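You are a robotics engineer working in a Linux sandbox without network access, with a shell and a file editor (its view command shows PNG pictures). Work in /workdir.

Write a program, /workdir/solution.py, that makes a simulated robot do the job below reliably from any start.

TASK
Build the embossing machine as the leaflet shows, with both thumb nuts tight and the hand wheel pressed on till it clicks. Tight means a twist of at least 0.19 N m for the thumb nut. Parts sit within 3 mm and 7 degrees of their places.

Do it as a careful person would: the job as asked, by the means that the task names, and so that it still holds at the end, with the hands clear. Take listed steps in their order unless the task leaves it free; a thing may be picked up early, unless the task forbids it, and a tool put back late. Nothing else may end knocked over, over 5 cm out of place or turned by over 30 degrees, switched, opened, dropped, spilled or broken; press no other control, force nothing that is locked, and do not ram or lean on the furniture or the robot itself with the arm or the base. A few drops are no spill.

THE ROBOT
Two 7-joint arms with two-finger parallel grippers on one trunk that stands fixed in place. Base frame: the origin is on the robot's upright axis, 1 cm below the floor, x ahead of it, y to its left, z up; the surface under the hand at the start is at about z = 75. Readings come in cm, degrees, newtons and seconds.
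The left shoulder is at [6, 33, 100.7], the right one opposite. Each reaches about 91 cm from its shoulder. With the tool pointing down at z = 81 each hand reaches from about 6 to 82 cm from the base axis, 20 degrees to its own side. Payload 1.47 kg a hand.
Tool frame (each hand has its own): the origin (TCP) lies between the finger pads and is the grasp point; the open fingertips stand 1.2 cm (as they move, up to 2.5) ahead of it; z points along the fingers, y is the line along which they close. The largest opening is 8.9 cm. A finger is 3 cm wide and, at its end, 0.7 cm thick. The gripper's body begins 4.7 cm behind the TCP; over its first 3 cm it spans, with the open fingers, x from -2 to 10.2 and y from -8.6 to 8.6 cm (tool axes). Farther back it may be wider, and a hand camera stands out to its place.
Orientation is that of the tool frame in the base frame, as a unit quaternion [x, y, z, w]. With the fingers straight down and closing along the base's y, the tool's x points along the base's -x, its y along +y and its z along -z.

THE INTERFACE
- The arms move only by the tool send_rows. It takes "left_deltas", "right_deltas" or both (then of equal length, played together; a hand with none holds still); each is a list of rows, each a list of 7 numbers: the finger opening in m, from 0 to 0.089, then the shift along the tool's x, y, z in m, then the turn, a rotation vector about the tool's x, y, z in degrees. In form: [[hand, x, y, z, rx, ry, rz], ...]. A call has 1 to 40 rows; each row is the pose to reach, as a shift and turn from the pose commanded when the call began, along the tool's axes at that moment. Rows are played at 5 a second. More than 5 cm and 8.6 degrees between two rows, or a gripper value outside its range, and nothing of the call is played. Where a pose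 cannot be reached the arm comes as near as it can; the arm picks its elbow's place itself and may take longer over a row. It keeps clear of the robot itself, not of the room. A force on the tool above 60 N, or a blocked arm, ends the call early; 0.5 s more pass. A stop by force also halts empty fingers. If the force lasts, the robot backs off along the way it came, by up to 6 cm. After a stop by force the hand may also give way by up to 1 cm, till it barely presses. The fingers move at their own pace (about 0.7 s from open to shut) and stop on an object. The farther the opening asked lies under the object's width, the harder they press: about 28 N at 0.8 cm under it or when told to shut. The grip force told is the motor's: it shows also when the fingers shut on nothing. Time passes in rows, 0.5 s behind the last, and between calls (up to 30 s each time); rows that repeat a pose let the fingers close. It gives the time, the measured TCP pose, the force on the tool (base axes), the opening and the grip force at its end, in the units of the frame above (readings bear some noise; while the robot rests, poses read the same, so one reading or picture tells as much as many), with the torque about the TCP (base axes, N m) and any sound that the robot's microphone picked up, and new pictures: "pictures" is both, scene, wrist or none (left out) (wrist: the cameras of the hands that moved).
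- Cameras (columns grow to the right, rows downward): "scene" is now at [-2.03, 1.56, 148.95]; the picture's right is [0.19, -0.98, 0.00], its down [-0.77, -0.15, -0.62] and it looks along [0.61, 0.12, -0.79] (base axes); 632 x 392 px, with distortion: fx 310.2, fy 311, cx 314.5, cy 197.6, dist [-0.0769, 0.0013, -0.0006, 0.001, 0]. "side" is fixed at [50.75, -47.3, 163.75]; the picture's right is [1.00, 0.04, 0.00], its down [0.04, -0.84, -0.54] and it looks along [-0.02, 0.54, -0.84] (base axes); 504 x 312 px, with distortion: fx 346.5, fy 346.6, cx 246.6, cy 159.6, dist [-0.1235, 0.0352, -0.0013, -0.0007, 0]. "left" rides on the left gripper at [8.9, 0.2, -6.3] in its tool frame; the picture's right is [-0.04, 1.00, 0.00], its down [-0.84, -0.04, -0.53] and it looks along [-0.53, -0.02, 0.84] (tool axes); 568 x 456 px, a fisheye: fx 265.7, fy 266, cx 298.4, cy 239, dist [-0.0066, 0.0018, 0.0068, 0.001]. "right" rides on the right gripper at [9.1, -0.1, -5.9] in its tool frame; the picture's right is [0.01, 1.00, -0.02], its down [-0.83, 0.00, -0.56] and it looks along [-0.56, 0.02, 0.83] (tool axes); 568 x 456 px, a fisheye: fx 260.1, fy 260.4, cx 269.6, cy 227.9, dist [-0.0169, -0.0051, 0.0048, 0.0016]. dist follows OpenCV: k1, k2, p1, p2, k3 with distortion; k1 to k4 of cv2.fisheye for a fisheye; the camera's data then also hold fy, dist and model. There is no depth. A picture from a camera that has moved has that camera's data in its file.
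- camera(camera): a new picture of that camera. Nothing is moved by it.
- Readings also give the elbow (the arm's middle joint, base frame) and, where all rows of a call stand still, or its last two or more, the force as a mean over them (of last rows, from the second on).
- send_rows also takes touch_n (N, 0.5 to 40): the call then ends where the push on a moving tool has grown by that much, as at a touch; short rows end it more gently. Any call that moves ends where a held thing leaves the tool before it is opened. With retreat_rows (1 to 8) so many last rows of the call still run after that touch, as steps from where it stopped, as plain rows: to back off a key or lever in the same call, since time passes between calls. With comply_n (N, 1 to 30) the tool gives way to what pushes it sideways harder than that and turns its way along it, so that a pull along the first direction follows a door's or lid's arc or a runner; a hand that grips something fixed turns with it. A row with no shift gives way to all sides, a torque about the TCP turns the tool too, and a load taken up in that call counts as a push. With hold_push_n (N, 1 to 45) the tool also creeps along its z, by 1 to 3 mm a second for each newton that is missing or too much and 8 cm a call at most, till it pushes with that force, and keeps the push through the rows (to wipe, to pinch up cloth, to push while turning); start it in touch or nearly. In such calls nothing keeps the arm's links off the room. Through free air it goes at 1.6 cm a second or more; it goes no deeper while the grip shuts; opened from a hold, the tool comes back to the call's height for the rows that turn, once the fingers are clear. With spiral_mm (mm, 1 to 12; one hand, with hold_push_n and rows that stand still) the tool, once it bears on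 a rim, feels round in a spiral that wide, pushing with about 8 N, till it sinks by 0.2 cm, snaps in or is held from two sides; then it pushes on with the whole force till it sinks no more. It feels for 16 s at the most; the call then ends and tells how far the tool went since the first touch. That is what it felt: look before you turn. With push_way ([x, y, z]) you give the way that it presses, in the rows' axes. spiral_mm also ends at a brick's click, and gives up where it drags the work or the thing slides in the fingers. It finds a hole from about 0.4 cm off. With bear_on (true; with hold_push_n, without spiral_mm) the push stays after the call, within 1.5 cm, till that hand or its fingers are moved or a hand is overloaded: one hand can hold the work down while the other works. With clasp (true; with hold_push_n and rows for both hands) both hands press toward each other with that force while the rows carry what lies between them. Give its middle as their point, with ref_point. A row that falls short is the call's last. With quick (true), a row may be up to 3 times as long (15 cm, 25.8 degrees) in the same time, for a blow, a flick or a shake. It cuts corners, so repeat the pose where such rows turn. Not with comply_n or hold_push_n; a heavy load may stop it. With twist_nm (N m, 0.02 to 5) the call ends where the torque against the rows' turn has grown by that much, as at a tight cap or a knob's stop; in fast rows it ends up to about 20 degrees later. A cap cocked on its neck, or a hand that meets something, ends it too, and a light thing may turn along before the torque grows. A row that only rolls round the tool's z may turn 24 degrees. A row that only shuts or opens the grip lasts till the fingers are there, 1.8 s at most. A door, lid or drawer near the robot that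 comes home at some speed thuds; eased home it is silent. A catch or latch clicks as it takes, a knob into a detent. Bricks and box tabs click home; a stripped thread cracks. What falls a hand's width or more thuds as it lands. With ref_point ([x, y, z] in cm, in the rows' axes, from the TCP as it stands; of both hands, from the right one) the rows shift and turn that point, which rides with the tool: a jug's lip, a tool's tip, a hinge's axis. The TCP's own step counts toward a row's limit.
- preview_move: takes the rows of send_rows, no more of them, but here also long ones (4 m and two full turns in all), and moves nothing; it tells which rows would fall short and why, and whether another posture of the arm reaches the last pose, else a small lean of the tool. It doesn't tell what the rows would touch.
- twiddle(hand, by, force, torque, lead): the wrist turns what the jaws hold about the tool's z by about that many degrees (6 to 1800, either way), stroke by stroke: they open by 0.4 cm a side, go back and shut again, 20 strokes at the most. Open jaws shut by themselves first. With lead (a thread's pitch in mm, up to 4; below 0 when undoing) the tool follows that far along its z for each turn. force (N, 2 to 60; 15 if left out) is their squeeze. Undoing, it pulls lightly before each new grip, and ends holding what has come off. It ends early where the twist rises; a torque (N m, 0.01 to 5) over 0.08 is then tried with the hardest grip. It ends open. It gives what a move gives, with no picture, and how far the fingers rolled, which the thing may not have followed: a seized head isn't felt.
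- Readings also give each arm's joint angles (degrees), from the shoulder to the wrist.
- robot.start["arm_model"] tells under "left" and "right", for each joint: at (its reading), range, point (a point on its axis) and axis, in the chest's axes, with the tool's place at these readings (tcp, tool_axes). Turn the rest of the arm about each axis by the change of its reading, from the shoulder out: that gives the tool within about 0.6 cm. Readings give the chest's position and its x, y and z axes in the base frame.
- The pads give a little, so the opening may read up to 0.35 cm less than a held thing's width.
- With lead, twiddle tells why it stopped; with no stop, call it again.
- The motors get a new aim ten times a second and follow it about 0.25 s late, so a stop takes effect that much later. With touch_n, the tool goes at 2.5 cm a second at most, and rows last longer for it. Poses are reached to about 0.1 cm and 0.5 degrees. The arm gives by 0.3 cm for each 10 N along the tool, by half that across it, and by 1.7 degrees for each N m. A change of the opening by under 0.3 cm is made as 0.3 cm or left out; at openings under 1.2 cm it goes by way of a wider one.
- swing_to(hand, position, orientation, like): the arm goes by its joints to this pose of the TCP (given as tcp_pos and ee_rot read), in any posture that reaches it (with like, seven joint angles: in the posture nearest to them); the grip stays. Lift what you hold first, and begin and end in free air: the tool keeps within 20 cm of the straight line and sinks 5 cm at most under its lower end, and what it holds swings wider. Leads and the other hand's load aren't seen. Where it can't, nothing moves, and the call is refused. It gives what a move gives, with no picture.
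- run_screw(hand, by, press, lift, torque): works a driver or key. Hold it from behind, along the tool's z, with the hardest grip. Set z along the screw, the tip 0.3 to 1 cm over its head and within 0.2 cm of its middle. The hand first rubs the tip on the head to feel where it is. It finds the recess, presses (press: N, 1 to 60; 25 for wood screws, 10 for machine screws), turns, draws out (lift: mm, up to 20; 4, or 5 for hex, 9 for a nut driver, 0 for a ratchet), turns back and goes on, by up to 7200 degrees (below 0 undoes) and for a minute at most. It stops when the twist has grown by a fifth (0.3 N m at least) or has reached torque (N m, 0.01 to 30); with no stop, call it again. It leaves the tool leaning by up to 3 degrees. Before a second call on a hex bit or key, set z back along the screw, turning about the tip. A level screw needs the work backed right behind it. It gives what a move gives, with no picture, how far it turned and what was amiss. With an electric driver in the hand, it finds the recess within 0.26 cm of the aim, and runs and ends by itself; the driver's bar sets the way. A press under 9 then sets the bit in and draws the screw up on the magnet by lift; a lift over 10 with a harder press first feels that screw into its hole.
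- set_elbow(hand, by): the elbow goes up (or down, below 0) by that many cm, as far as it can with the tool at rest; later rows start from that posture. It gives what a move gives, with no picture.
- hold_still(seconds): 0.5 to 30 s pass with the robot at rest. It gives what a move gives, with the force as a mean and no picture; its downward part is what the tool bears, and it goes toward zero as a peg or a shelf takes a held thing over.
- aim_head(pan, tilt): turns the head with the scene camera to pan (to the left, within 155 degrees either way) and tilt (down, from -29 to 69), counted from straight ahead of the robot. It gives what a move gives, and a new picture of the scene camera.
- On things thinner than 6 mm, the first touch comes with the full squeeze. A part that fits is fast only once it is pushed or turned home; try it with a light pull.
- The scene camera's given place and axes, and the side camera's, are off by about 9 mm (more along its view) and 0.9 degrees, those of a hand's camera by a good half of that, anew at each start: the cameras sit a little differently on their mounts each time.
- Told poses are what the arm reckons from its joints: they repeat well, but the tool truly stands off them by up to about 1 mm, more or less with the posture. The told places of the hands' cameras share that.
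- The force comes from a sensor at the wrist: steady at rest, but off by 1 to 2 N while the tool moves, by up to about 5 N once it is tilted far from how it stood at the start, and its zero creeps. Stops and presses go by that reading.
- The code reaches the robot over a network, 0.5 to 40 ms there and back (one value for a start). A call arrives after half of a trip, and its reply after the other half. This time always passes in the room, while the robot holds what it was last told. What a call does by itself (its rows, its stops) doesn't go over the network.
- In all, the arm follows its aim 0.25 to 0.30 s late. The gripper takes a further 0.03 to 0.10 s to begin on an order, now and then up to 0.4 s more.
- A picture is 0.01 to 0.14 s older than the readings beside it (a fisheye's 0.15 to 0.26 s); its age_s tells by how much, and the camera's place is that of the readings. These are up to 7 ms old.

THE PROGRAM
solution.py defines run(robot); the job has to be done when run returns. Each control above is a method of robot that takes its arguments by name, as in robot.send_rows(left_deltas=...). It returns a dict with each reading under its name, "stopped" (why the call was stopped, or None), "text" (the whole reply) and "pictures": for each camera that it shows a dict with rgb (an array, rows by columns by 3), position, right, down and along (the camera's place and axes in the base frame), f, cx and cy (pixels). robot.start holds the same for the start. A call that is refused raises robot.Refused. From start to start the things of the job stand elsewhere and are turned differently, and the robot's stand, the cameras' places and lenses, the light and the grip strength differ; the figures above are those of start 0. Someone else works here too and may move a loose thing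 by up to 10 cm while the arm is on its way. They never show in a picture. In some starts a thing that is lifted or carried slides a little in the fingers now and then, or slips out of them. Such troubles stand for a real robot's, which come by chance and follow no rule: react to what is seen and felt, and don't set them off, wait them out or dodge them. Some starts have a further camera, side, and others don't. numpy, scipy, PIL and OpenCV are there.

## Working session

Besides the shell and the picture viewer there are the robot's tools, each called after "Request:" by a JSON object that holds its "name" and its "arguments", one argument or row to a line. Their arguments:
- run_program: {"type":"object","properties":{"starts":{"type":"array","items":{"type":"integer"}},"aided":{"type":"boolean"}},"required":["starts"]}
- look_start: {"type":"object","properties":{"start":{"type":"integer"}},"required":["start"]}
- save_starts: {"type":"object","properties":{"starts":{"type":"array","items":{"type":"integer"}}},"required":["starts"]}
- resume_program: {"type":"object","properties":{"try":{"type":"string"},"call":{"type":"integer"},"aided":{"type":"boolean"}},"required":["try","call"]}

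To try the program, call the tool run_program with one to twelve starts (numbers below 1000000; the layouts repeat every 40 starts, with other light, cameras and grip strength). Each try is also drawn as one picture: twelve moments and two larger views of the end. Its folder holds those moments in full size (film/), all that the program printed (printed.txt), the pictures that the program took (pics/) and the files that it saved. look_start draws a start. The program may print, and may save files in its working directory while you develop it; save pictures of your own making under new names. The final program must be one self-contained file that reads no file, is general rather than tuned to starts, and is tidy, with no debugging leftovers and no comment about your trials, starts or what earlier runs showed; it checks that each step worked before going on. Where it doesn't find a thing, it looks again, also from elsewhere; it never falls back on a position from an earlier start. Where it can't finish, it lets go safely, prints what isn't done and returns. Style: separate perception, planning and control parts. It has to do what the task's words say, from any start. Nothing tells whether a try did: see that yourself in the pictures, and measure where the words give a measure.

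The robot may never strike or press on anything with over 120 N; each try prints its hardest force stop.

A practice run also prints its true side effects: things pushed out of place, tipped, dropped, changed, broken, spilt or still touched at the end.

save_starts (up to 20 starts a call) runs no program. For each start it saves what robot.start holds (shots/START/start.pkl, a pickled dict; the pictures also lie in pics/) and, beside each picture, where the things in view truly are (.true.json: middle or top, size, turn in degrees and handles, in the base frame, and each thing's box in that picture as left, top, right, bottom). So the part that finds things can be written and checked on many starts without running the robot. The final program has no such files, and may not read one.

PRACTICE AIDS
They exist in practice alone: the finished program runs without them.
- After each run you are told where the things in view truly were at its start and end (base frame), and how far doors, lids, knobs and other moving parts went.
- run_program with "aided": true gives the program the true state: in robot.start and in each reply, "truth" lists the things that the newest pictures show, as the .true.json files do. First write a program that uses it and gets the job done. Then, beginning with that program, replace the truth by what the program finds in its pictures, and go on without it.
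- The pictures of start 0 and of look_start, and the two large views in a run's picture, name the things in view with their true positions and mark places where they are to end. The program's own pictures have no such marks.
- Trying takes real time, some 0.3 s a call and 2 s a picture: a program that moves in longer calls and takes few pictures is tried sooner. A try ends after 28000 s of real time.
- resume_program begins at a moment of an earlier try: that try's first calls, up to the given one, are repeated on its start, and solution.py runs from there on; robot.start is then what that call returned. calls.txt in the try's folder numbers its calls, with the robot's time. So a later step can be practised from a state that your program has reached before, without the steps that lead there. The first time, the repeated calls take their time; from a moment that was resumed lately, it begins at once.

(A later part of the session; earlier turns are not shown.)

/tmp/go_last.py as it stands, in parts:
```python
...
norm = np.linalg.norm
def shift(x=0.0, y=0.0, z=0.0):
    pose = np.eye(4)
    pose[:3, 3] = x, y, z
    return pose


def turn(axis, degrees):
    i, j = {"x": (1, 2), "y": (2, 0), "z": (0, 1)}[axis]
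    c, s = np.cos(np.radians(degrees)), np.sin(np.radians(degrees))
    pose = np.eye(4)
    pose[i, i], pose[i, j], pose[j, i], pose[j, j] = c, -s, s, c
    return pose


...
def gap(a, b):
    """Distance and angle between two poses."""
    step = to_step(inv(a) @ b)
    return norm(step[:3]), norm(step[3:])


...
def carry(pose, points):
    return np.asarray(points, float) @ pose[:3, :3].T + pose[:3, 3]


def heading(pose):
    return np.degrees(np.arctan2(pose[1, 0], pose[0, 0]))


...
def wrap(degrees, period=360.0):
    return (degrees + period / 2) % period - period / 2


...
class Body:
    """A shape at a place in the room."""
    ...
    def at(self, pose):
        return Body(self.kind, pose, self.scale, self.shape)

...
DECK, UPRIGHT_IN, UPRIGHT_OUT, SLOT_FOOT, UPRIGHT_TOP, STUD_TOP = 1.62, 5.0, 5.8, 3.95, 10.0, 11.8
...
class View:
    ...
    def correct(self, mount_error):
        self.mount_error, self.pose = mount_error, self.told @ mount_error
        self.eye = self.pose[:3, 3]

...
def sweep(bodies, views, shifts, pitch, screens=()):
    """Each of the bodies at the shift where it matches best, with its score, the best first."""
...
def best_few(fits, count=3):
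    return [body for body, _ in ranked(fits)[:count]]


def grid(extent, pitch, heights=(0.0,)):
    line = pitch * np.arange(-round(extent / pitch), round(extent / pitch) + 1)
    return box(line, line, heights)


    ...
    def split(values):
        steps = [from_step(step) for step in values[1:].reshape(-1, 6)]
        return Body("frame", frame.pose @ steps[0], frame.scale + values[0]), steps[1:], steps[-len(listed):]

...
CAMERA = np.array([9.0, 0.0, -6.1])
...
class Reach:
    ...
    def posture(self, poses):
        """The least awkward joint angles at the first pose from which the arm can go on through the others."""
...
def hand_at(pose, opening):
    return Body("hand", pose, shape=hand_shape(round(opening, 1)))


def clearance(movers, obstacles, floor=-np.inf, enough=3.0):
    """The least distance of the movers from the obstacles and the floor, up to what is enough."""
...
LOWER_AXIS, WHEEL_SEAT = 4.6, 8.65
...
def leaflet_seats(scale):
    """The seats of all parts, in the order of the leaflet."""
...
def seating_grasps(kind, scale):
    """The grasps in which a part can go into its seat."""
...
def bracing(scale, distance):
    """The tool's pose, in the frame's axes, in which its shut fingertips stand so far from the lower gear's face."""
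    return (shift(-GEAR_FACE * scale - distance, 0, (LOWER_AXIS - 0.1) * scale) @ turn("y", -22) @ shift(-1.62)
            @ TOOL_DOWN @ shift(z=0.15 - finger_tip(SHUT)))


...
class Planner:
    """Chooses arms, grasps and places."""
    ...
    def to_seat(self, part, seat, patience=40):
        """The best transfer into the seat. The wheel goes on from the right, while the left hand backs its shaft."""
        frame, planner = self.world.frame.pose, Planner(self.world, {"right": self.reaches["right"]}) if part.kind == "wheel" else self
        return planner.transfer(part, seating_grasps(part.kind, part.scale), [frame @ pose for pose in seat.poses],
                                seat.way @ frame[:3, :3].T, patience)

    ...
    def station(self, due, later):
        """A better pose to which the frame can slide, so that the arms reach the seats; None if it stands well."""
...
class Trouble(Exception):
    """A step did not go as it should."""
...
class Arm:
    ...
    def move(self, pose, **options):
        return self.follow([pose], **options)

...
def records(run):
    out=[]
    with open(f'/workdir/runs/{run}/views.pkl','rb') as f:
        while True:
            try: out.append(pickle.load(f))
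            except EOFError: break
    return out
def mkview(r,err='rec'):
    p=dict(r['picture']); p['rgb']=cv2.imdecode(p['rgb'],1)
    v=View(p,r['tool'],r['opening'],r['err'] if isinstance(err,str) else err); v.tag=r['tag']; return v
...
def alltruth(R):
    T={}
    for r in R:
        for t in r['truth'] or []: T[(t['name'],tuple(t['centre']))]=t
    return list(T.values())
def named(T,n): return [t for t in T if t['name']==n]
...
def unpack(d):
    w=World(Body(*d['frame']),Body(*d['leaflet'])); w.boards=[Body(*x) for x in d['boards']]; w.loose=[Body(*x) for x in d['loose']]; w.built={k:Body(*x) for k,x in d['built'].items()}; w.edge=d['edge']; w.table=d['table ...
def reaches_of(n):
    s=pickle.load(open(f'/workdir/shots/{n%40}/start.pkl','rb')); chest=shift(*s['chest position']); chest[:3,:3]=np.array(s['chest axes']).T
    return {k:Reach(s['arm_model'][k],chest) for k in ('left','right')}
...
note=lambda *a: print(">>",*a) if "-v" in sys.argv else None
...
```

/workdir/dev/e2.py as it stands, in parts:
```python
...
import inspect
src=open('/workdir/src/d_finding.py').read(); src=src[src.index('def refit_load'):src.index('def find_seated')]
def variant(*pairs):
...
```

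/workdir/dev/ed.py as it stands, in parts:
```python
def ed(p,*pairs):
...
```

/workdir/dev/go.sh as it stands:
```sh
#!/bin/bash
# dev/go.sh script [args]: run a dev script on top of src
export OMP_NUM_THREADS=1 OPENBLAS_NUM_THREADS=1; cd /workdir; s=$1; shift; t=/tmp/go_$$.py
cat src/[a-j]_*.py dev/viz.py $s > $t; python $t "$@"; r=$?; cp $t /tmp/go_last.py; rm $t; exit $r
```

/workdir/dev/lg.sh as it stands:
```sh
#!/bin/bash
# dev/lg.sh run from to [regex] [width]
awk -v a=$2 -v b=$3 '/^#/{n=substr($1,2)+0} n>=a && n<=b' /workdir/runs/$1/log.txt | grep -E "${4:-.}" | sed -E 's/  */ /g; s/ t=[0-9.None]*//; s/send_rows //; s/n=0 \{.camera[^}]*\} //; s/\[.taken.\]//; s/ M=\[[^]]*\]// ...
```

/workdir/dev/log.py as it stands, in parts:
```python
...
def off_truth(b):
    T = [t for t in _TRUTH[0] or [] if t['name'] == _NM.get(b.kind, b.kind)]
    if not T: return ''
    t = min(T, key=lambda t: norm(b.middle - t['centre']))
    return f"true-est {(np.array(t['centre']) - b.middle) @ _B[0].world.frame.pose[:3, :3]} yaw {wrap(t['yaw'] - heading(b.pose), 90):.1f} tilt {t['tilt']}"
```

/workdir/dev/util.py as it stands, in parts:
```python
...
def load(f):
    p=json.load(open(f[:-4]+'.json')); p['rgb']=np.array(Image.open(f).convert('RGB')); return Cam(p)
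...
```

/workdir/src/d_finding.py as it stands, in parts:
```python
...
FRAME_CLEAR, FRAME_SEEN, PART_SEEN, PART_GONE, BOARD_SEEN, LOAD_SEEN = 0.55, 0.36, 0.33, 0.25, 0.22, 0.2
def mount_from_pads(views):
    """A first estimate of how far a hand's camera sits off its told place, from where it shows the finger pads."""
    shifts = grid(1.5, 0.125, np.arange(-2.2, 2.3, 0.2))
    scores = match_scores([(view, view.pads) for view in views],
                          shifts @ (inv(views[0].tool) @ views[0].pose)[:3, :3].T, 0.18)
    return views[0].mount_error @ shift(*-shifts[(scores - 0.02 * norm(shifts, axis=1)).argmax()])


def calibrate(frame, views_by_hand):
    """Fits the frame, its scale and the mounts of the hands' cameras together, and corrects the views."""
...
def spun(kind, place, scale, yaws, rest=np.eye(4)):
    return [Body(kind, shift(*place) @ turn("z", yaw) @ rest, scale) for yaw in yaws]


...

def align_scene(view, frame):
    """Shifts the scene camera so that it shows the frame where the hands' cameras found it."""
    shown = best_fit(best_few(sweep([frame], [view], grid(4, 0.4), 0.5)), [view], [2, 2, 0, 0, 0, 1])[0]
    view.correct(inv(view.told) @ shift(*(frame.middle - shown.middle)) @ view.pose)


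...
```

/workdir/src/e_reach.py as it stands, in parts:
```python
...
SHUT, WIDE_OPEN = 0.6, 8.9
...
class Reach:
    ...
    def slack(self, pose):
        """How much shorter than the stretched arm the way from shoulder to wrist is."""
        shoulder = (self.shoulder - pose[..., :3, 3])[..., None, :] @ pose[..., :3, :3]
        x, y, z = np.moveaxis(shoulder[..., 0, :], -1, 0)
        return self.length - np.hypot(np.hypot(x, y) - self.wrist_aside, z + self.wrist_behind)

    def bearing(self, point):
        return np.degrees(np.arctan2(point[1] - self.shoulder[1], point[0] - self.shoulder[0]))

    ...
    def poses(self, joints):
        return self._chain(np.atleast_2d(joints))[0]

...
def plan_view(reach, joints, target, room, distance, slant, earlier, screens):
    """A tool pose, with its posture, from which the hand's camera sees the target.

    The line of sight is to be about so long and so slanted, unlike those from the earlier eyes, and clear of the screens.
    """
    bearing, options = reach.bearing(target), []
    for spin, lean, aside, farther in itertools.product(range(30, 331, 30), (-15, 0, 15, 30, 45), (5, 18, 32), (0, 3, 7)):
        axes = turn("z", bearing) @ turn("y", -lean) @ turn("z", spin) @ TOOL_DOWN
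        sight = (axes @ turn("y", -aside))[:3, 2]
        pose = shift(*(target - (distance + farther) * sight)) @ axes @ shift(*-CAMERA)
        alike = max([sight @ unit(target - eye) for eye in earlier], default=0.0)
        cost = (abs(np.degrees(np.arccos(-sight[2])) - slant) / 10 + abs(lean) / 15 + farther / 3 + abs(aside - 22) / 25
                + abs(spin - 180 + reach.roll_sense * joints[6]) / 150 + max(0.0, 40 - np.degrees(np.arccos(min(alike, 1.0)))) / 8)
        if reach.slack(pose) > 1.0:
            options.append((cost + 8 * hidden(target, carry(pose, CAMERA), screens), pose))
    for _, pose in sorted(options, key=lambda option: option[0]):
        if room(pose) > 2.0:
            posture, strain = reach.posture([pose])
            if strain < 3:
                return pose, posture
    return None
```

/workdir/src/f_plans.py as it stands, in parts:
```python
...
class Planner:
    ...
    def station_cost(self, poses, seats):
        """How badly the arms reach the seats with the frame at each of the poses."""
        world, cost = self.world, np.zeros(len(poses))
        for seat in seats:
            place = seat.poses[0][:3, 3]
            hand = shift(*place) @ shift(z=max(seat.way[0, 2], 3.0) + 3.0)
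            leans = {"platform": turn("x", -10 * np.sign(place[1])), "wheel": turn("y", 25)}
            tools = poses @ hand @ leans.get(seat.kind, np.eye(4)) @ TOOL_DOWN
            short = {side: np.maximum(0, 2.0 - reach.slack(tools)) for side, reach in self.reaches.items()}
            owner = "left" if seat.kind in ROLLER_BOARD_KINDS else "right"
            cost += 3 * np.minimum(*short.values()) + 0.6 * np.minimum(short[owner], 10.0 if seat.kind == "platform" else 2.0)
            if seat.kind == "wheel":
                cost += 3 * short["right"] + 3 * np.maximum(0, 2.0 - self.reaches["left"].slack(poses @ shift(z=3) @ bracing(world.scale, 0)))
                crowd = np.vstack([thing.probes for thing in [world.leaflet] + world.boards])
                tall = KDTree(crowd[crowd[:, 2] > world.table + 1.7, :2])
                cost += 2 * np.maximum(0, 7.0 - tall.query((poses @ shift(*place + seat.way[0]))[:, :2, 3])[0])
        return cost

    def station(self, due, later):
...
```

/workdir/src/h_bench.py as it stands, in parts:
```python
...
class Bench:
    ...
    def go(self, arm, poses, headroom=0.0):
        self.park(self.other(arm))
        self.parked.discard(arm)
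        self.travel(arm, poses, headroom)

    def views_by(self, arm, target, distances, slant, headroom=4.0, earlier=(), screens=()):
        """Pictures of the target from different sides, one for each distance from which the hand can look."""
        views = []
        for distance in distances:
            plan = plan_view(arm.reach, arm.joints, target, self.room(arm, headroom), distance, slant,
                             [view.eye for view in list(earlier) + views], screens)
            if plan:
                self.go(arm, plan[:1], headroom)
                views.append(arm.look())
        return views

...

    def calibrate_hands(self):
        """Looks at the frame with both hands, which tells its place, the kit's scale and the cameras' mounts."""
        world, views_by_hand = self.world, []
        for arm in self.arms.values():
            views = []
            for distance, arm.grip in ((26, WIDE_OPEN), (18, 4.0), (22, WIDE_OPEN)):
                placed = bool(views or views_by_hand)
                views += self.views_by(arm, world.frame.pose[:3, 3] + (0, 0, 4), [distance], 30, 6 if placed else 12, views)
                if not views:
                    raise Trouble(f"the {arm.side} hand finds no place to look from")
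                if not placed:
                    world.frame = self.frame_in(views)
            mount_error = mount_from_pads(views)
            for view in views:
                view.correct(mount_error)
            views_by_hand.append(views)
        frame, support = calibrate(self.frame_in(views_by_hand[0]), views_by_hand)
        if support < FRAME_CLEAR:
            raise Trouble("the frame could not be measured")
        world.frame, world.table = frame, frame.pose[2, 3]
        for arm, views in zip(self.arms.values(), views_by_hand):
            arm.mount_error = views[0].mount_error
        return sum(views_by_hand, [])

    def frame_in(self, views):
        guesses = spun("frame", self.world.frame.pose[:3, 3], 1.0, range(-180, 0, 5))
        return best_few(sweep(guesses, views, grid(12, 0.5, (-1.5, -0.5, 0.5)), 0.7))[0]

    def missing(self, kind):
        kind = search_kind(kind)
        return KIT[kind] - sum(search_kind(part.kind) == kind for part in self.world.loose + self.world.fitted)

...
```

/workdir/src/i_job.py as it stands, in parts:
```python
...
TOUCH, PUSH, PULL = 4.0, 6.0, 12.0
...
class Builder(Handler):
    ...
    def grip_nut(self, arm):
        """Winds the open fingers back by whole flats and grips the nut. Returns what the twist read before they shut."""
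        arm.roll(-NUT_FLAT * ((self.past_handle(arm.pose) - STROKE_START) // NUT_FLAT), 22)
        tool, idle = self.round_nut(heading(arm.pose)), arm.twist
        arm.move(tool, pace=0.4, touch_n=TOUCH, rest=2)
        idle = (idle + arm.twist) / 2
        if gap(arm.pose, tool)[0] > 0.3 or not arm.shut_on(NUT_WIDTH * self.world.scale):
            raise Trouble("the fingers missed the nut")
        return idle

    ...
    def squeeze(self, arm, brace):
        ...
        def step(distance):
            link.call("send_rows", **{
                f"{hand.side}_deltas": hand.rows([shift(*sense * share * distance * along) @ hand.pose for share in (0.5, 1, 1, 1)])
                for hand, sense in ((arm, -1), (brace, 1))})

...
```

```bash
cd /workdir && cat > /tmp/w.py <<'E'
r=reaches_of(85)
for x,y in ((49,12),(48,16),(56,-13),(60,-4),(58,15),(63,6),(50,-10),(44,0)):
    out=[];out2=[]
    for h in range(-160,-9,10):
        F=shift(x,y,74.5)@turn('z',h)
        out.append(r['left'].posture([F@bracing(1,d) for d in (1.5,.15)])[1])
        out2.append(min(r['right'].posture([F@shift(WHEEL_SEAT+d,0,LOWER_AXIS)@g.hold for d in (2.6,0)])[1] for g in seating_grasps('wheel',1.) if g.hold[0,0]>0))
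    print(x,y,'L',np.round(out,1)); print('      R',np.round(out2,1))
E
dev/go.sh /tmp/w.py
```

```text
49 12 L [0.  0.  0.  0.  0.  0.  0.  0.  0.  0.  0.3 1.3 3.4 inf inf 2.8]
      R [0.  0.4 1.1 1.3 0.5 0.  0.  0.  0.  0.  0.  0.  0.  0.  0.  inf]
48 16 L [0.  0.  0.  0.  0.  0.  0.  0.  0.  0.  0.2 1.1 2.5 4.  inf 3.3]
      R [0.  0.1 0.9 1.5 0.8 0.1 0.  0.  0.  0.  0.  0.  0.  0.  1.1 inf]
56 -13 L [inf inf inf 0.  0.  0.  0.  0.  0.  0.1 0.6 1.  1.1 0.8 0.3 0. ]
      R [3.2 1.6 0.1 0.  0.  0.  0.  0.  0.  0.  0.  0.  0.  0.  0.  0. ]
60 -4 L [inf inf inf 0.  0.  0.  0.  0.  0.  0.  0.2 0.9 1.2 1.3 0.9 0.3]
      R [1.  1.5 0.7 0.  0.  0.  0.  0.  0.  0.  0.  0.  0.  0.3 inf inf]
58 15 L [1.6 0.  0.  0.  0.  0.  0.  0.  0.  0.  0.  0.3 1.3 2.1 3.  2.3]
      R [0.  0.5 1.  0.7 0.2 0.  0.  0.  0.  0.  0.  1.3 inf inf inf inf]
63 6 L [inf inf inf 0.3 0.  0.  0.  0.  0.  0.  0.  0.4 1.1 1.5 1.5 1.1]
      R [0.5 1.  1.  0.4 0.  0.  0.  0.  0.  0.  0.  inf inf inf inf inf]
50 -10 L [inf 0.  0.  0.  0.  0.  0.  0.  0.  0.4 1.1 1.5 1.5 1.2 0.5 0. ]
      R [1.6 inf 0.8 0.2 0.  0.  0.  0.  0.  0.  0.  0.  0.  0.  0.  0. ]
44 0 L [0.  0.  0.  0.  0.  0.  0.  0.  0.1 0.6 1.9 inf inf inf 1.6 0.5]
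      R [0.2 1.  inf 1.2 0.2 0.  0.  0.  0.  0.  0.  0.  0.  0.  0.  0. ]
```

```bash
cd /workdir && for r in 77 84 85; do grep -B7 -m1 "TROUBLE the fingers missed the nut" runs/048_start$r/log.txt | sed -E 's/  */ /g; s/ t=[0-9.None]*//; s/send_rows //; s/ M=\[[^]]*\]//; s/: the force on the tool changed by as much as was asked.*/ touch/; s/; the commanded.*//; s/ \{\}//' | cut -c1-190; echo; done;  grep -B8 -m1 "TROUBLE the fingers missed the block" runs/048_start84/log.txt | sed -E 's/  */ /g; s/ t=[0-9.None]*//; s/send_rows //; s/ M=\[[^]]*\]//; s/: the force on the tool changed by as much as was asked.*/ touch/; s/; the commanded.*//; s/ \{\}//' | cut -c1-190; grep -h "left its place" runs/048_*/log.txt
```

```text
#636 hold_still right n=0 {'seconds': 0.5} p=[61.19, -12.4, 88.21] F=[0.67, 0.89, 0.13] w=3.32/0.0 q=[0, 29, 24, 94, -14, 59, -101] 
#637 camera right n=0 {'camera': 'right'} view 78 ['taken']
>> frame 0.79 [ 0.02 0.01 -0.01 0. 0. -0.02] true-est [-0.1 0.03 -0.03] yaw 0.2 tilt 0
#638 right n=1 p=[61.19, -12.4, 88.21] F=[0.69, 0.87, 0.14] w=3.32/0.1 q=[0, 29, 24, 94, -14, 59, -101] 
#639 right n=3 {'touch_n': 4.0} p=[60.93, -12.16, 87.75] F=[0.58, 0.71, -0.05] w=3.32/0.1 q=[0, 30, 25, 95, -14, 59, -101] 
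#640 right n=2 p=[60.93, -12.16, 87.77] F=[0.57, 0.6, -0.05] w=3.32/0.0 q=[0, 30, 25, 95, -14, 59, -101] 
#641 right n=7 p=[60.96, -12.16, 91.56] F=[0.4, 0.8, -0.2] w=3.32/0.1 q=[0, 28, 25, 91, -12, 64, -102] 
>> TROUBLE the fingers missed the nut

#720 hold_still right n=0 {'seconds': 0.5} p=[62.28, 0.9, 89.14] F=[1.73, 0.2, -0.71] w=3.4/0.1 q=[29, 41, 3, 71, -2, 67, 38] 
#721 camera right n=0 {'camera': 'right'} view 86 ['taken']
>> frame 0.79 [-0. 0.02 0. 0. 0. -0.12] true-est [-0.03 -0.07 -0.09] yaw 0.1 tilt 0
#722 right n=1 p=[62.28, 0.9, 89.14] F=[1.74, 0.2, -0.72] w=3.4/0.0 q=[29, 41, 3, 71, -2, 67, 38] 
#723 right n=3 {'touch_n': 4.0} p=[61.82, 1.13, 88.44] F=[1.62, 0.27, -0.88] w=3.4/0.2 q=[29, 42, 3, 71, -2, 68, 38] 
#724 right n=2 p=[61.82, 1.13, 88.44] F=[1.63, 0.17, -0.71] w=3.4/0.0 q=[29, 42, 3, 71, -2, 68, 38] 
#725 right n=7 p=[61.83, 1.09, 92.37] F=[1.5, 0.1, -1.0] w=3.4/0.0 q=[29, 40, 3, 66, -2, 74, 38] 
>> TROUBLE the fingers missed the nut

#631 hold_still right n=0 {'seconds': 0.5} p=[54.7, 11.31, 87.54] F=[0.03, 0.52, -0.45] w=3.21/0.1 q=[39, 42, 5, 71, -4, 66, 46] 
#632 camera right n=0 {'camera': 'right'} view 83 ['taken']
>> frame 0.77 [-0.01 0. 0. 0. 0. 0.05] true-est [ 0.1 -0.04 0.01] yaw 0.4 tilt 0
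#633 right n=1 p=[54.7, 11.31, 87.54] F=[0.01, 0.54, -0.46] w=3.21/0.1 q=[39, 42, 5, 71, -4, 66, 46] 
#634 right n=3 {'touch_n': 4.0} p=[54.33, 11.43, 86.9] F=[-0.15, 0.54, -0.38] w=3.21/0.0 q=[40, 43, 5, 72, -3, 66, 46] 
#635 right n=2 p=[54.34, 11.43, 86.91] F=[-0.02, 0.58, -0.18] w=3.21/0.1 q=[40, 43, 5, 72, -3, 66, 46] 
#636 right n=7 p=[54.34, 11.42, 90.96] F=[0.1, 0.7, -0.4] w=3.21/0.1 q=[40, 41, 5, 68, -3, 71, 46] 
>> TROUBLE the fingers missed the nut

#90 hold_still right n=0 {'seconds': 0.5} p=[61.46, -28.84, 82.0] F=[-0.15, 0.07, -0.16] w=3.27/0.0 q=[5, 28, -1, 104, 1, 51, 8] 
#91 camera right n=0 {'camera': 'right'} view 22 ['taken']
>> sight block 0.64 [ 0. 0.02 -0.02 0. 0. 0.35] true-est [-0.01 -0.08 0.02] yaw -1.5 tilt 0
#92 right n=12 {'touch_n': 4.0} p=[61.29, -28.75, 78.82] F=[-0.16, -0.2, -0.12] w=3.27/0.0 q=[5, 31, -1, 105, 2, 47, 8] 
#93 right n=5 {'touch_n': 4.0} p=[61.19, -28.78, 78.51] F=[0.06, -0.15, -0.2] w=3.27/0.1 q=[5, 32, -1, 105, 2, 47, 8] 
#94 right n=2 p=[61.28, -28.79, 78.51] F=[-0.03, -0.14, -0.15] w=0.36/0.0 q=[5, 32, -1, 104, 2, 47, 8] 
#95 right n=2 p=[61.28, -28.79, 78.51] F=[-0.05, -0.15, -0.11] w=3.27/0.1 q=[5, 32, -1, 104, 2, 47, 8] 
#96 right n=7 p=[61.45, -28.84, 81.97] F=[-0.2, 0.0, -0.1] w=3.27/0.0 q=[5, 28, -1, 103, 1, 52, 8] 
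>> TROUBLE the fingers missed the block
>> left its place nut true-est [0.25 0.05 0.01] yaw -18.2 tilt 0
>> left its place block true-est [-2.94  4.7   0.02] yaw 30.5 tilt 0
>> left its place short roller true-est [-0.27 -0.02 -0.03] yaw -2.5 tilt 90
```

```bash
cd /workdir && dev/lg.sh 048_start77 612 639 . 200 | cut -c1-150 | awk 'NR<8 || NR>22'; grep -h -B3 -A1 "left its place" runs/048_*/log.txt | cut -c1-120 | grep -v "^#.*send_rows"; grep -l "left its place" runs/048_*/log.txt
```

```text
#612 right n=6 {'hold_push_n': 3.0, 'twist_nm': 0.12} p=[61.1, -12.26, 88.25] F=[-0.7, -0.3, 3.1] w=2.72/27.9 q=[9, 28, 14, 94, -8, 59, -43] 
>> stroke 45 135 [-0.02 -0. 0.03] [ 13.9 -43.3] 2.72 [-0.7 -0.3 3.1] False
#613 right n=2 p=[61.17, -12.23, 88.06] F=[0.26, 0.51, 0.62] w=3.32/0.0 q=[9, 28, 14, 94, -8, 59, -44] 
#614 right n=6 p=[61.09, -12.17, 88.04] F=[0.6, 0.9, -0.1] w=3.32/0.0 q=[-3, 31, 29, 94, -17, 60, -128] 
#615 right n=3 {'touch_n': 4.0} p=[61.1, -12.28, 88.35] F=[0.56, 0.77, -0.09] w=3.32/0.2 q=[-3, 30, 29, 94, -17, 60, -128] 
#616 right n=2 p=[61.11, -12.26, 88.35] F=[0.96, 1.09, -0.1] w=2.72/27.8 q=[-3, 30, 29, 94, -17, 60, -128] 
#617 right n=7 {'hold_push_n': 3.0, 'twist_nm': 0.12} p=[61.09, -12.29, 88.34] F=[-1.1, 0.4, 1.9] w=2.72/27.6 q=[3, 29, 21, 94, -12, 60, -84] ['stoppe
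#631 right n=2 {'hold_push_n': 9.0} p=[61.15, -12.31, 88.29] F=[-2.9, -2.0, 9.0] w=2.72/27.8 q=[0, 30, 26, 94, -15, 60, -108] 
#632 right n=2 {'hold_push_n': 9.0} p=[61.15, -12.34, 88.27] F=[-2.7, -1.7, 8.8] w=2.72/27.9 q=[0, 30, 25, 94, -14, 59, -106] 
#633 right n=2 {'hold_push_n': 9.0} p=[61.18, -12.36, 88.26] F=[-3.6, -2.8, 9.1] w=2.72/27.7 q=[0, 30, 25, 94, -14, 59, -104] 
#634 right n=2 {'hold_push_n': 9.0} p=[61.19, -12.4, 88.22] F=[-2.4, -2.2, 8.9] w=2.72/27.8 q=[0, 29, 24, 94, -14, 59, -102] 
>> twist 9.0 -0.01 [0.1 0.13 0.13 0.25 0.32 0.3 0.28 0.25 0.19 0.23 0.21] 73 0.11 2.72
#635 right n=2 p=[61.18, -12.4, 88.21] F=[0.64, 0.9, 0.15] w=3.32/0.0 q=[0, 29, 24, 94, -14, 59, -101] 
#636 hold_still right n=0 {'seconds': 0.5} p=[61.19, -12.4, 88.21] F=[0.67, 0.89, 0.13] w=3.32/0.0 q=[0, 29, 24, 94, -14, 59, -101] 
#637 camera right view 78 
>> frame 0.79 [ 0.02 0.01 -0.01 0. 0. -0.02] e [-0.1 0.03 -0.03] yaw 0.2 tilt 0
#638 right n=1 p=[61.19, -12.4, 88.21] F=[0.69, 0.87, 0.14] w=3.32/0.1 q=[0, 29, 24, 94, -14, 59, -101] 
#639 right n=3 {'touch_n': 4.0} p=[60.93, -12.16, 87.75] F=[0.58, 0.71, -0.05] w=3.32/0.1 q=[0, 30, 25, 95, -14, 59, -101] 
#239 t=537.2 hold_still right n=0 {'seconds': 0.5} p=[70.88, -7.22, 82.55] F=[0.17, 0.97, 0.23] M=[-0.13, 0.0, 0.0] w=8.
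#240 t=None camera right n=0 {'camera': 'right'} view 51 ['taken']
>> left its place nut true-est [0.25 0.05 0.01] yaw -18.2 tilt 0
--
#101 t=229.4 hold_still right n=0 {'seconds': 0.5} p=[60.56, -23.96, 83.42] F=[-0.02, -0.2, -0.23] M=[0.04, -0.02, -0.01
#102 t=None camera right n=0 {'camera': 'right'} view 24 ['taken']
>> left its place block true-est [-2.94  4.7   0.02] yaw 30.5 tilt 0
--
#71 t=180.2 hold_still right n=0 {'seconds': 0.5} p=[32.02, -42.01, 111.86] F=[0.19, -0.46, 0.45] M=[0.08, 0.02, -0.01] 
#72 t=None camera left n=0 {'camera': 'left'} view 18 ['taken']
>> left its place short roller true-est [-0.27 -0.02 -0.03] yaw -2.5 tilt 90
runs/048_start75/log.txt
runs/048_start84/log.txt
runs/048_start85/log.txt
```

```bash
cd /workdir && cat > /tmp/e.py <<'E'
from ed import ed
ed('i_job.py', '''        arm.move(tool, pace=0.4, touch_n=TOUCH, rest=2)
        idle = (idle + arm.twist) / 2
''', '''        arm.move(tool, pace=0.4, touch_n=TOUCH, rest=2)
        if gap(arm.pose, tool)[0] > 0.15:
            arm.move(tool, pace=0.2, touch_n=TOUCH, rest=2)
        idle = (idle + arm.twist) / 2
''')
ed('f_plans.py', '''                cost += 3 * short["right"] + 3 * np.maximum(0, 2.0 - self.reaches["left"].slack(poses @ shift(z=3) @ bracing(world.scale, 0)))
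                crowd = np.vstack([thing.probes for thing in [world.leaflet] + world.boards])
                tall = KDTree(crowd[crowd[:, 2] > world.table + 1.7, :2])
                cost += 2 * np.maximum(0, 7.0 - tall.query((poses @ shift(*place + seat.way[0]))[:, :2, 3])[0])
        return cost
''', '''                cost += 3 * short["right"] + self.pressing_cost(poses, place + seat.way[0])
        return cost

    def pressing_cost(self, poses, start):
        """How little room the wheel has at its start, and how badly the left hand can back the shaft, at each pose of the frame."""
        world, left = self.world, self.reaches["left"]
        crowd = np.vstack([thing.probes for thing in [world.leaflet] + world.boards])
        room = KDTree(crowd[crowd[:, 2] > world.table + 1.7, :2]).query((poses @ shift(*start))[:, :2, 3])[0]
        braces = poses @ shift(z=3) @ bracing(world.scale, 0)
        # The wrist is at its limit where the shaft points at the shoulder.
        askew = wrap(left.bearing(braces[:, :3, 3].T) - heading(poses.transpose(1, 2, 0)))
        return 2 * np.maximum(0, 7.0 - room) + 3 * np.maximum(0, 2.0 - left.slack(braces)) + np.maximum(0, 35 - askew) / 6
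''', '''        world, cost = self.world, np.zeros(len(poses))
        for seat in seats:''', '''        cost = np.zeros(len(poses))
        for seat in seats:''')
ed('e_reach.py', ('    for _, pose in sorted(options, key=lambda option: option[0]):', None), '''    best, least = None, np.inf
    for cost, pose in sorted(options, key=lambda option: option[0]):
        if cost < least and room(pose) > 2.0 and (strain := reach.posture([pose])[1]) < min(3, least - cost):
            best, least = pose, cost + strain
    return best


''', '''"""A tool pose, with its posture, from which the hand's camera sees the target.''', '''"""A tool pose from which the hand's camera sees the target.''')
ed('h_bench.py', '''            plan = plan_view(arm.reach, arm.joints, target, self.room(arm, headroom), distance, slant,
                             [view.eye for view in list(earlier) + views], screens)
            if plan:
                self.go(arm, plan[:1], headroom)
''', '''            pose = plan_view(arm.reach, arm.joints, target, self.room(arm, headroom), distance, slant,
                             [view.eye for view in list(earlier) + views], screens)
            if pose is not None:
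                self.go(arm, [pose], headroom)
''',
('    def calibrate_hands(', '    def missing('), '''    def calibrate_hands(self):
        """Looks at the frame with both hands. They keep well above it until it has been measured once."""
        views_by_hand = []
        for arm in self.arms.values():
            views_by_hand.append(views := [])
            for distance, headroom, arm.grip in ((26, 13, WIDE_OPEN), (23, 13, WIDE_OPEN), (18, 6, 4.0)):
                if headroom < STUD_TOP and len(views_by_hand) == 1:
                    self.measure_frame(views_by_hand)
                views += self.views_by(arm, self.world.frame.pose[:3, 3] + (0, 0, 4), [distance], 30, headroom, views)
        self.measure_frame(views_by_hand)
        for arm, views in zip(self.arms.values(), views_by_hand):
            arm.mount_error = views[0].mount_error
        return sum(views_by_hand, [])

    def measure_frame(self, views_by_hand):
        """Finds the frame's place, the kit's scale and the table's height, and corrects the views for the cameras' mounts."""
        if not all(views_by_hand):
            raise Trouble("a hand finds no place to look from")
        for views in views_by_hand:
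            mount_error = mount_from_pads(views)
            for view in views:
                view.correct(mount_error)
        frame, support = calibrate(find_frame_near(self.world.frame, views_by_hand[0]), views_by_hand)
        note('measured', round(support, 2), round(frame.scale, 3), off_truth(frame))
        if support < FRAME_CLEAR:
            raise Trouble("the frame could not be measured")
        self.world.frame, self.world.table = frame, frame.pose[2, 3]

''')
ed('d_finding.py', '''def align_scene(''', '''def find_frame_near(frame, views):
    """The frame, roughly, as a hand's camera shows it near the place where it is thought to be."""
    guesses = spun("frame", frame.pose[:3, 3], frame.scale, range(-180, 0, 5))
    return best_few(sweep(guesses, views, grid(12, 0.5, (-1.6, -0.8, 0, 0.8)), 0.7))[0]


def align_scene(''')
E
PYTHONPATH=dev python /tmp/e.py && dev/build.sh && cat > /tmp/c.py <<'E'
for run in sys.argv[1:]:
    R=records(run); T=named(alltruth(R[:7]),'embosser frame')[0]; f=unpack(R[1]['state']).frame; out=run[-7:]
    V=[mkview(r,None) for r in R[1:7]]; old=unpack(R[8]['state']).frame
    if R[5]['tool'] is None: continue
    for vbh in ([[V[0],V[2]]],[[V[0],V[2],V[1]],V[3:]]):
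        for vs in vbh:
            e=mount_from_pads(vs)
            for v in vs: v.correct(e)
        f,s=calibrate(find_frame_near(f,vbh[0]),vbh)
        out+=f" | {s:.2f} {f.scale:.3f} {(T['centre']-f.middle).round(2)}"
    print(out,f"| old {old.scale:.3f}",(T['centre']-old.middle).round(2),flush=True)
E
(dev/go.sh /tmp/c.py $(ls runs | grep -E "^04[48]") > /tmp/c1.txt & dev/go.sh /tmp/c.py $(ls runs | grep -E "^04[01]") > /tmp/c2.txt; wait); cat /tmp/c1.txt /tmp/c2.txt
```

```text
start63 | 0.86 1.085 [-0.05  0.04  0.04] | 0.83 1.083 [-0.05  0.02 -0.01] | old 1.083 [-0.05  0.02 -0.01]
start64 | 0.80 1.029 [ 0.02  0.01 -0.02] | 0.80 1.030 [0.01 0.01 0.01] | old 1.030 [0.01 0.01 0.01]
start65 | 0.77 1.079 [-0.04  0.04 -0.  ] | 0.80 1.079 [-0.05  0.08  0.05] | old 1.079 [-0.05  0.08  0.05]
start67 | 0.82 0.996 [ 0.01  0.03 -0.05] | 0.82 0.993 [-0.01 -0.03 -0.12] | old 0.993 [-0.01 -0.03 -0.12]
start68 | 0.72 0.980 [-0.05 -0.02  0.07] | 0.77 0.975 [-0.03 -0.03 -0.05] | old 0.975 [-0.03 -0.03 -0.05]
start69 | 0.78 0.971 [-0.03  0.12 -0.06] | 0.80 0.970 [-0.08  0.13 -0.11] | old 0.970 [-0.08  0.13 -0.11]
start70 | 0.83 1.068 [ 0.04 -0.02 -0.01] | 0.85 1.069 [ 0.01 -0.03 -0.04] | old 1.069 [ 0.01 -0.03 -0.04]
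start71 | 0.84 0.958 [-0.03  0.   -0.01] | 0.84 0.961 [-0.05  0.02  0.01] | old 0.961 [-0.05  0.02  0.01]
start72 | 0.79 1.084 [ 0.02  0.04 -0.13] | 0.82 1.081 [ 0.   -0.02 -0.17] | old 1.081 [ 0.   -0.02 -0.17]
start73 | 0.81 1.043 [ 0.01 -0.01  0.03] | 0.83 1.042 [ 0.01 -0.01  0.01] | old 1.042 [ 0.01 -0.01  0.01]
start74 | 0.84 0.975 [ 0.03 -0.01  0.18] | 0.83 0.971 [ 0.02 -0.06 -0.01] | old 0.971 [ 0.02 -0.06 -0.01]
start75 | 0.81 1.062 [-0.03 -0.1  -0.06] | 0.81 1.063 [-0.02 -0.08 -0.03] | old 1.063 [-0.02 -0.08 -0.03]
start76 | 0.79 1.031 [-0.06 -0.01  0.01] | 0.80 1.029 [-0.05 -0.04 -0.03] | old 1.029 [-0.05 -0.04 -0.03]
start77 | 0.73 1.013 [-0.    0.11  0.05] | 0.78 1.011 [-0.03  0.06 -0.02] | old 1.011 [-0.03  0.06 -0.02]
start80 | 0.77 0.996 [-0.02 -0.05  0.  ] | 0.82 0.995 [-0.   -0.03 -0.02] | old 0.995 [-0.   -0.03 -0.02]
start82 | 0.78 1.012 [ 0.02 -0.06  0.01] | 0.80 1.013 [-0.   -0.01  0.  ] | old 1.013 [-0.   -0.01  0.  ]
start83 | 0.72 1.058 [ 0.26  0.07 -0.44] | 0.85 1.082 [ 0.02 -0.02 -0.03] | old 1.082 [ 0.02 -0.02 -0.03]
start84 | 0.74 1.036 [-0.02 -0.    0.11] | 0.79 1.032 [-0.03 -0.04 -0.08] | old 1.032 [-0.03 -0.04 -0.08]
start85 | 0.80 0.946 [-0.11  0.   -0.02] | 0.80 0.944 [-0.1  -0.01 -0.05] | old 0.944 [-0.1  -0.01 -0.05]
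tart100 | 0.79 1.045 [ 0.02 -0.02 -0.01] | 0.81 1.043 [ 0.03 -0.02 -0.01] | old 1.043 [ 0.03 -0.02 -0.01]
tart119 | 0.79 0.988 [ 0.03  0.02 -0.04] | 0.79 0.986 [ 0.01 -0.01 -0.08] | old 0.986 [ 0.01 -0.01 -0.08]
start41 | 0.81 0.937 [0.02 0.04 0.05] | 0.81 0.939 [-0.05  0.05 -0.  ] | old 0.939 [-0.04  0.05 -0.  ]
start50 | 0.82 1.065 [0.03 0.   0.01] | 0.78 1.058 [ 0.08 -0.11 -0.12] | old 1.058 [ 0.08 -0.11 -0.12]
start51 | 0.79 1.059 [ 0.05 -0.07 -0.07] | 0.81 1.058 [ 0.04 -0.02 -0.03] | old 1.058 [ 0.04 -0.02 -0.03]
start52 | 0.71 0.945 [-0.06  0.01  0.06] | 0.76 0.944 [-0.07  0.03  0.02] | old 0.944 [-0.07  0.03  0.02]
start54 | 0.78 0.966 [-0.02  0.04  0.17] | 0.79 0.962 [-0.02  0.    0.04] | old 0.962 [-0.02  0.    0.04]
start55 | 0.80 0.944 [-0.03 -0.07  0.03] | 0.80 0.939 [ 0.06 -0.09 -0.02] | old 0.940 [ 0.06 -0.09 -0.02]
start66 | 0.82 0.990 [-0.05 -0.03 -0.03] | 0.81 0.992 [-0.03  0.02  0.03] | old 0.992 [-0.03  0.02  0.04]
start99 | 0.74 1.050 [-0.02 -0.03  0.03] | 0.79 1.047 [-0.   -0.01 -0.03] | old 1.047 [-0.   -0.01 -0.03]
start42 | 0.82 1.012 [ 0.04 -0.01 -0.04] | 0.83 1.011 [ 0.03 -0.02 -0.03] | old 1.011 [ 0.03 -0.02 -0.03]
start43 | 0.82 1.084 [-0.01  0.02 -0.01] | 0.82 1.082 [-0.    0.   -0.05] | old 1.082 [-0.    0.   -0.05]
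start44 | 0.80 1.035 [-0.12 -0.09 -0.09] | 0.81 1.033 [-0.07 -0.09 -0.08] | old 1.033 [-0.07 -0.09 -0.08]
start47 | 0.79 0.955 [-0.    0.03 -0.06] | 0.83 0.955 [-0.03  0.07 -0.07] | old 0.955 [-0.03  0.07 -0.07]
start53 | 0.83 1.014 [ 0.02  0.02 -0.05] | 0.81 1.016 [-0.01  0.02 -0.  ] | old 1.016 [-0.02  0.02 -0.  ]
start57 | 0.80 1.076 [-0.03  0.01 -0.03] | 0.79 1.078 [-0.08 -0.01 -0.02] | old 1.078 [-0.08 -0.01 -0.02]
start61 | 0.77 1.000 [ 0.06 -0.03  0.07] | 0.79 0.999 [ 0.08 -0.09  0.06] | old 0.999 [ 0.08 -0.09  0.06]
start62 | 0.74 0.929 [ 0.08  0.02 -0.17] | 0.79 0.933 [ 0.08  0.   -0.08] | old 0.933 [ 0.08  0.   -0.08]
start92 | 0.73 0.945 [-0.02 -0.02  0.11] | 0.74 0.943 [-0.04 -0.06  0.06] | old 0.944 [-0.04 -0.06  0.07]
start94 | 0.80 0.966 [-0.13  0.03  0.01] | 0.80 0.966 [-0.1  -0.01  0.01] | old 0.966 [-0.1  -0.01  0.02]
```

```bash
cd /workdir && cat > /tmp/c.py <<'E'
for run in sys.argv[1:]:
    n=int(run.split('start')[1]); f=min(glob.glob(f'runs/{run}/state_*.pkl'),key=lambda f:int(f.split('_')[-1][:-4]))
    w=unpack(pickle.load(open(f,'rb'))); RS=reaches_of(n); out=run[-7:]
    for r in RS.values():
        eyes=[]
        for d,h,o in ((26,13,8.9),(23,13,8.9),(18,6,4.)):
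            t=w.frame.pose[:3,3]+(0,0,4); lf=Body("leaflet", shift(23) @ shift(*w.frame.pose[:3, 3]) @ turn("z", -90))
            p=plan_view(r,np.zeros(7),t,lambda p:clearance([hand_at(p,o)],[w.frame,lf],w.table+h),d,30,eyes,())
            if p is None: out+=' NONE'; continue
            eyes.append(carry(p,CAMERA)); out+=f' {norm(eyes[-1]-t):.0f}/{r.posture([p])[1]:.1f}'
    P=Planner(w,RS); S=leaflet_seats(w.scale); g=P.station(S[:9],S[9:]); out+=f' | {heading(w.frame.pose):.0f}'
    if g is not None: w.frame=w.frame.at(g)
    out+=f' -> {w.frame.pose[:2,3].round()} {heading(w.frame.pose):.0f}'
    w.loose=[p for p in w.loose if p.kind=='wheel']; w.built={s.name:Body(s.kind,s.poses[0],w.scale) for s in S[:-1]}
    g=P.station(S[-1:],[])
    if g is not None: w.frame=w.frame.at(g); out+=f' -> {w.frame.pose[:2,3].round()} {heading(w.frame.pose):.0f}'
    pl=P.to_seat(w.loose[0],S[-1])
    print(out,'brace %.1f'%RS['left'].posture([w.frame.pose@bracing(w.scale,d) for d in (1.5,.15)])[1],pl and round(pl.cost,1),flush=True)
E
(dev/go.sh /tmp/c.py $(ls runs | grep -E "^04[48]") > /tmp/c1.txt & dev/go.sh /tmp/c.py $(ls runs | grep -E "^04[01]") > /tmp/c2.txt; wait); cat /tmp/c1.txt /tmp/c2.txt
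```

```text
start63 26/0.4 23/0.0 18/0.0 26/0.3 23/0.0 18/0.0 | -118 -> [61. -4.] -98 -> [65.  2.] -98 brace 0.0 0.9
start64 26/0.0 23/0.0 18/0.1 26/0.0 23/0.0 18/0.0 | -105 -> [ 56. -13.] -110 brace 0.0 0.9
start65 26/0.0 23/0.0 21/0.0 26/0.0 23/0.0 18/0.0 | -57 -> [62.  5.] -72 -> [65.  5.] -72 brace 0.0 1.1
start67 26/0.1 23/0.0 18/0.0 26/0.0 23/0.0 21/0.0 | -72 -> [59. -3.] -72 brace 0.0 0.9
start68 26/0.0 23/0.0 18/0.1 26/0.0 23/0.0 18/0.5 | -65 -> [56.  4.] -90 brace 0.0 0.9
start69 26/0.0 23/0.0 18/0.0 26/0.2 23/0.2 18/0.0 | -97 -> [54.  7.] -97 brace 0.0 0.9
start70 26/0.0 23/0.3 18/0.0 26/0.0 23/0.0 21/0.0 | -138 -> [58. -9.] -128 brace 0.0 0.9
start71 26/0.0 23/0.0 18/0.0 26/0.1 23/0.0 18/0.0 | -73 -> [59. -5.] -73 brace 0.0 0.9
start72 26/0.0 23/0.1 18/0.0 26/0.0 23/0.1 18/0.0 | -35 -> [57. -2.] -65 brace 0.1 0.9
start73 26/0.0 23/0.0 18/0.0 26/0.0 23/0.0 21/0.0 | -113 -> [58.  3.] -113 brace 0.0 0.9
start74 26/0.0 23/0.0 21/0.0 26/0.0 23/0.0 18/0.5 | -65 -> [60. -7.] -80 -> [61. -7.] -80 brace 0.0 0.9
start75 26/0.0 23/0.0 18/0.0 26/0.0 23/0.0 18/0.0 | -70 -> [54. 13.] -80 -> [56. 16.] -80 brace 0.0 0.9
start76 26/0.1 23/0.0 18/0.0 26/0.0 23/0.0 18/0.0 | -110 -> [56.  9.] -85 -> [57. 10.] -85 brace 0.0 0.9
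start77 26/0.0 23/0.0 18/0.0 26/0.0 23/0.0 18/0.0 | -87 -> [59. -6.] -87 brace 0.0 0.9
start80 26/0.0 23/0.0 18/0.0 26/0.0 23/0.5 21/0.0 | -130 -> [50. 13.] -130 brace 0.0 2.5
start81 26/0.0 23/0.0 18/0.0 26/0.0 23/0.0 21/0.5 | -118 -> [61.  5.] -83 -> [63.  6.] -83 brace 0.0 1.1
start82 26/0.0 23/0.0 21/0.0 26/0.0 23/0.0 21/0.0 | -121 -> [ 57. -13.] -121 brace 0.0 0.9
start83 26/0.2 23/0.0 18/0.0 26/0.0 23/0.0 18/0.1 | -104 -> [58.  4.] -104 brace 0.0 0.9
start84 26/0.0 23/0.0 18/0.1 26/0.0 23/0.0 18/0.0 | -43 -> [57.  4.] -43 -> [57.  4.] -63 brace 0.1 0.9
start85 26/0.0 23/0.0 18/0.0 26/0.0 23/0.0 18/0.0 | -24 -> [49. 10.] -64 brace 0.2 0.9
tart100 26/0.1 23/0.0 18/0.1 26/0.0 23/0.0 18/0.0 | -73 -> [58. -7.] -73 brace 0.0 0.9
tart119 26/0.0 23/0.0 18/0.0 26/0.0 26/0.0 18/0.0 | -55 -> [61. 14.] -110 -> [62. 14.] -110 brace 0.0 1.1
start41 26/0.0 23/0.0 18/0.1 26/0.0 23/0.0 21/0.4 | -118 -> [61.  5.] -83 -> [63.  6.] -83 brace 0.0 1.1
start50 26/0.1 23/0.1 21/0.0 26/0.2 23/0.2 18/0.0 | -78 -> [62.  5.] -78 -> [64.  9.] -78 brace 0.0 1.3
start51 26/0.1 23/0.0 18/0.0 26/0.0 23/0.0 18/0.0 | -101 -> [63. -2.] -96 -> [66.  3.] -96 brace 0.0 1.0
start52 26/0.2 23/0.0 18/0.0 26/0.0 23/0.0 18/0.0 | -100 -> [55.  6.] -100 -> [56.  6.] -100 brace 0.0 0.9
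start54 26/0.0 23/0.0 18/0.1 26/0.0 23/0.6 18/0.0 | -52 -> [52. 15.] -77 -> [54. 19.] -77 brace 0.0 1.0
start55 26/0.0 26/0.0 18/0.0 26/0.0 23/0.0 18/0.0 | -52 -> [61. -9.] -102 -> [ 64. -10.] -102 brace 0.0 0.9
start66 26/0.0 26/0.0 18/0.0 26/0.0 23/0.0 21/0.5 | -75 -> [ 65. -19.] -75 brace 0.0 0.9
start99 26/0.0 23/0.0 18/0.1 26/0.0 23/0.0 18/0.0 | -51 -> [61. -2.] -51 -> [62. -0.] -61 brace 0.1 1.0
start42 26/0.0 23/0.0 21/0.0 26/0.0 23/0.0 21/0.0 | -122 -> [ 57. -13.] -122 brace 0.0 0.9
start43 26/0.2 23/0.0 18/0.0 26/0.0 23/0.0 18/0.1 | -104 -> [58.  4.] -109 brace 0.0 0.9
start44 26/0.0 23/0.0 18/0.1 26/0.0 23/0.0 18/0.0 | -43 -> [57.  4.] -43 -> [57.  4.] -63 brace 0.1 0.9
start47 26/0.0 23/0.0 18/0.0 26/0.0 23/0.1 18/0.2 | -118 -> [52. 12.] -118 brace 0.0 1.2
start53 26/0.0 26/0.0 18/0.0 26/0.2 23/0.0 21/0.0 | -40 -> [ 59. -11.] -70 brace 0.0 0.9
start57 26/0.2 23/0.2 18/0.0 26/0.0 23/0.0 21/0.0 | -118 -> [62. -6.] -118 brace 0.0 0.9
start61 26/0.0 23/0.0 18/0.0 26/0.0 23/0.0 18/0.0 | -127 -> [62. -1.] -127 brace 0.0 0.9
start62 26/0.0 23/0.2 21/0.1 26/0.0 23/0.0 21/0.0 | -108 -> [58.  4.] -108 brace 0.0 0.9
start92 26/0.2 23/0.0 18/0.0 26/0.0 23/0.0 18/0.0 | -99 -> [56.  6.] -99 brace 0.0 0.9
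start94 26/0.0 23/0.0 18/0.1 26/0.0 26/0.0 18/0.0 | -52 -> [53. 15.] -77 -> [55. 19.] -77 brace 0.0 1.0
```

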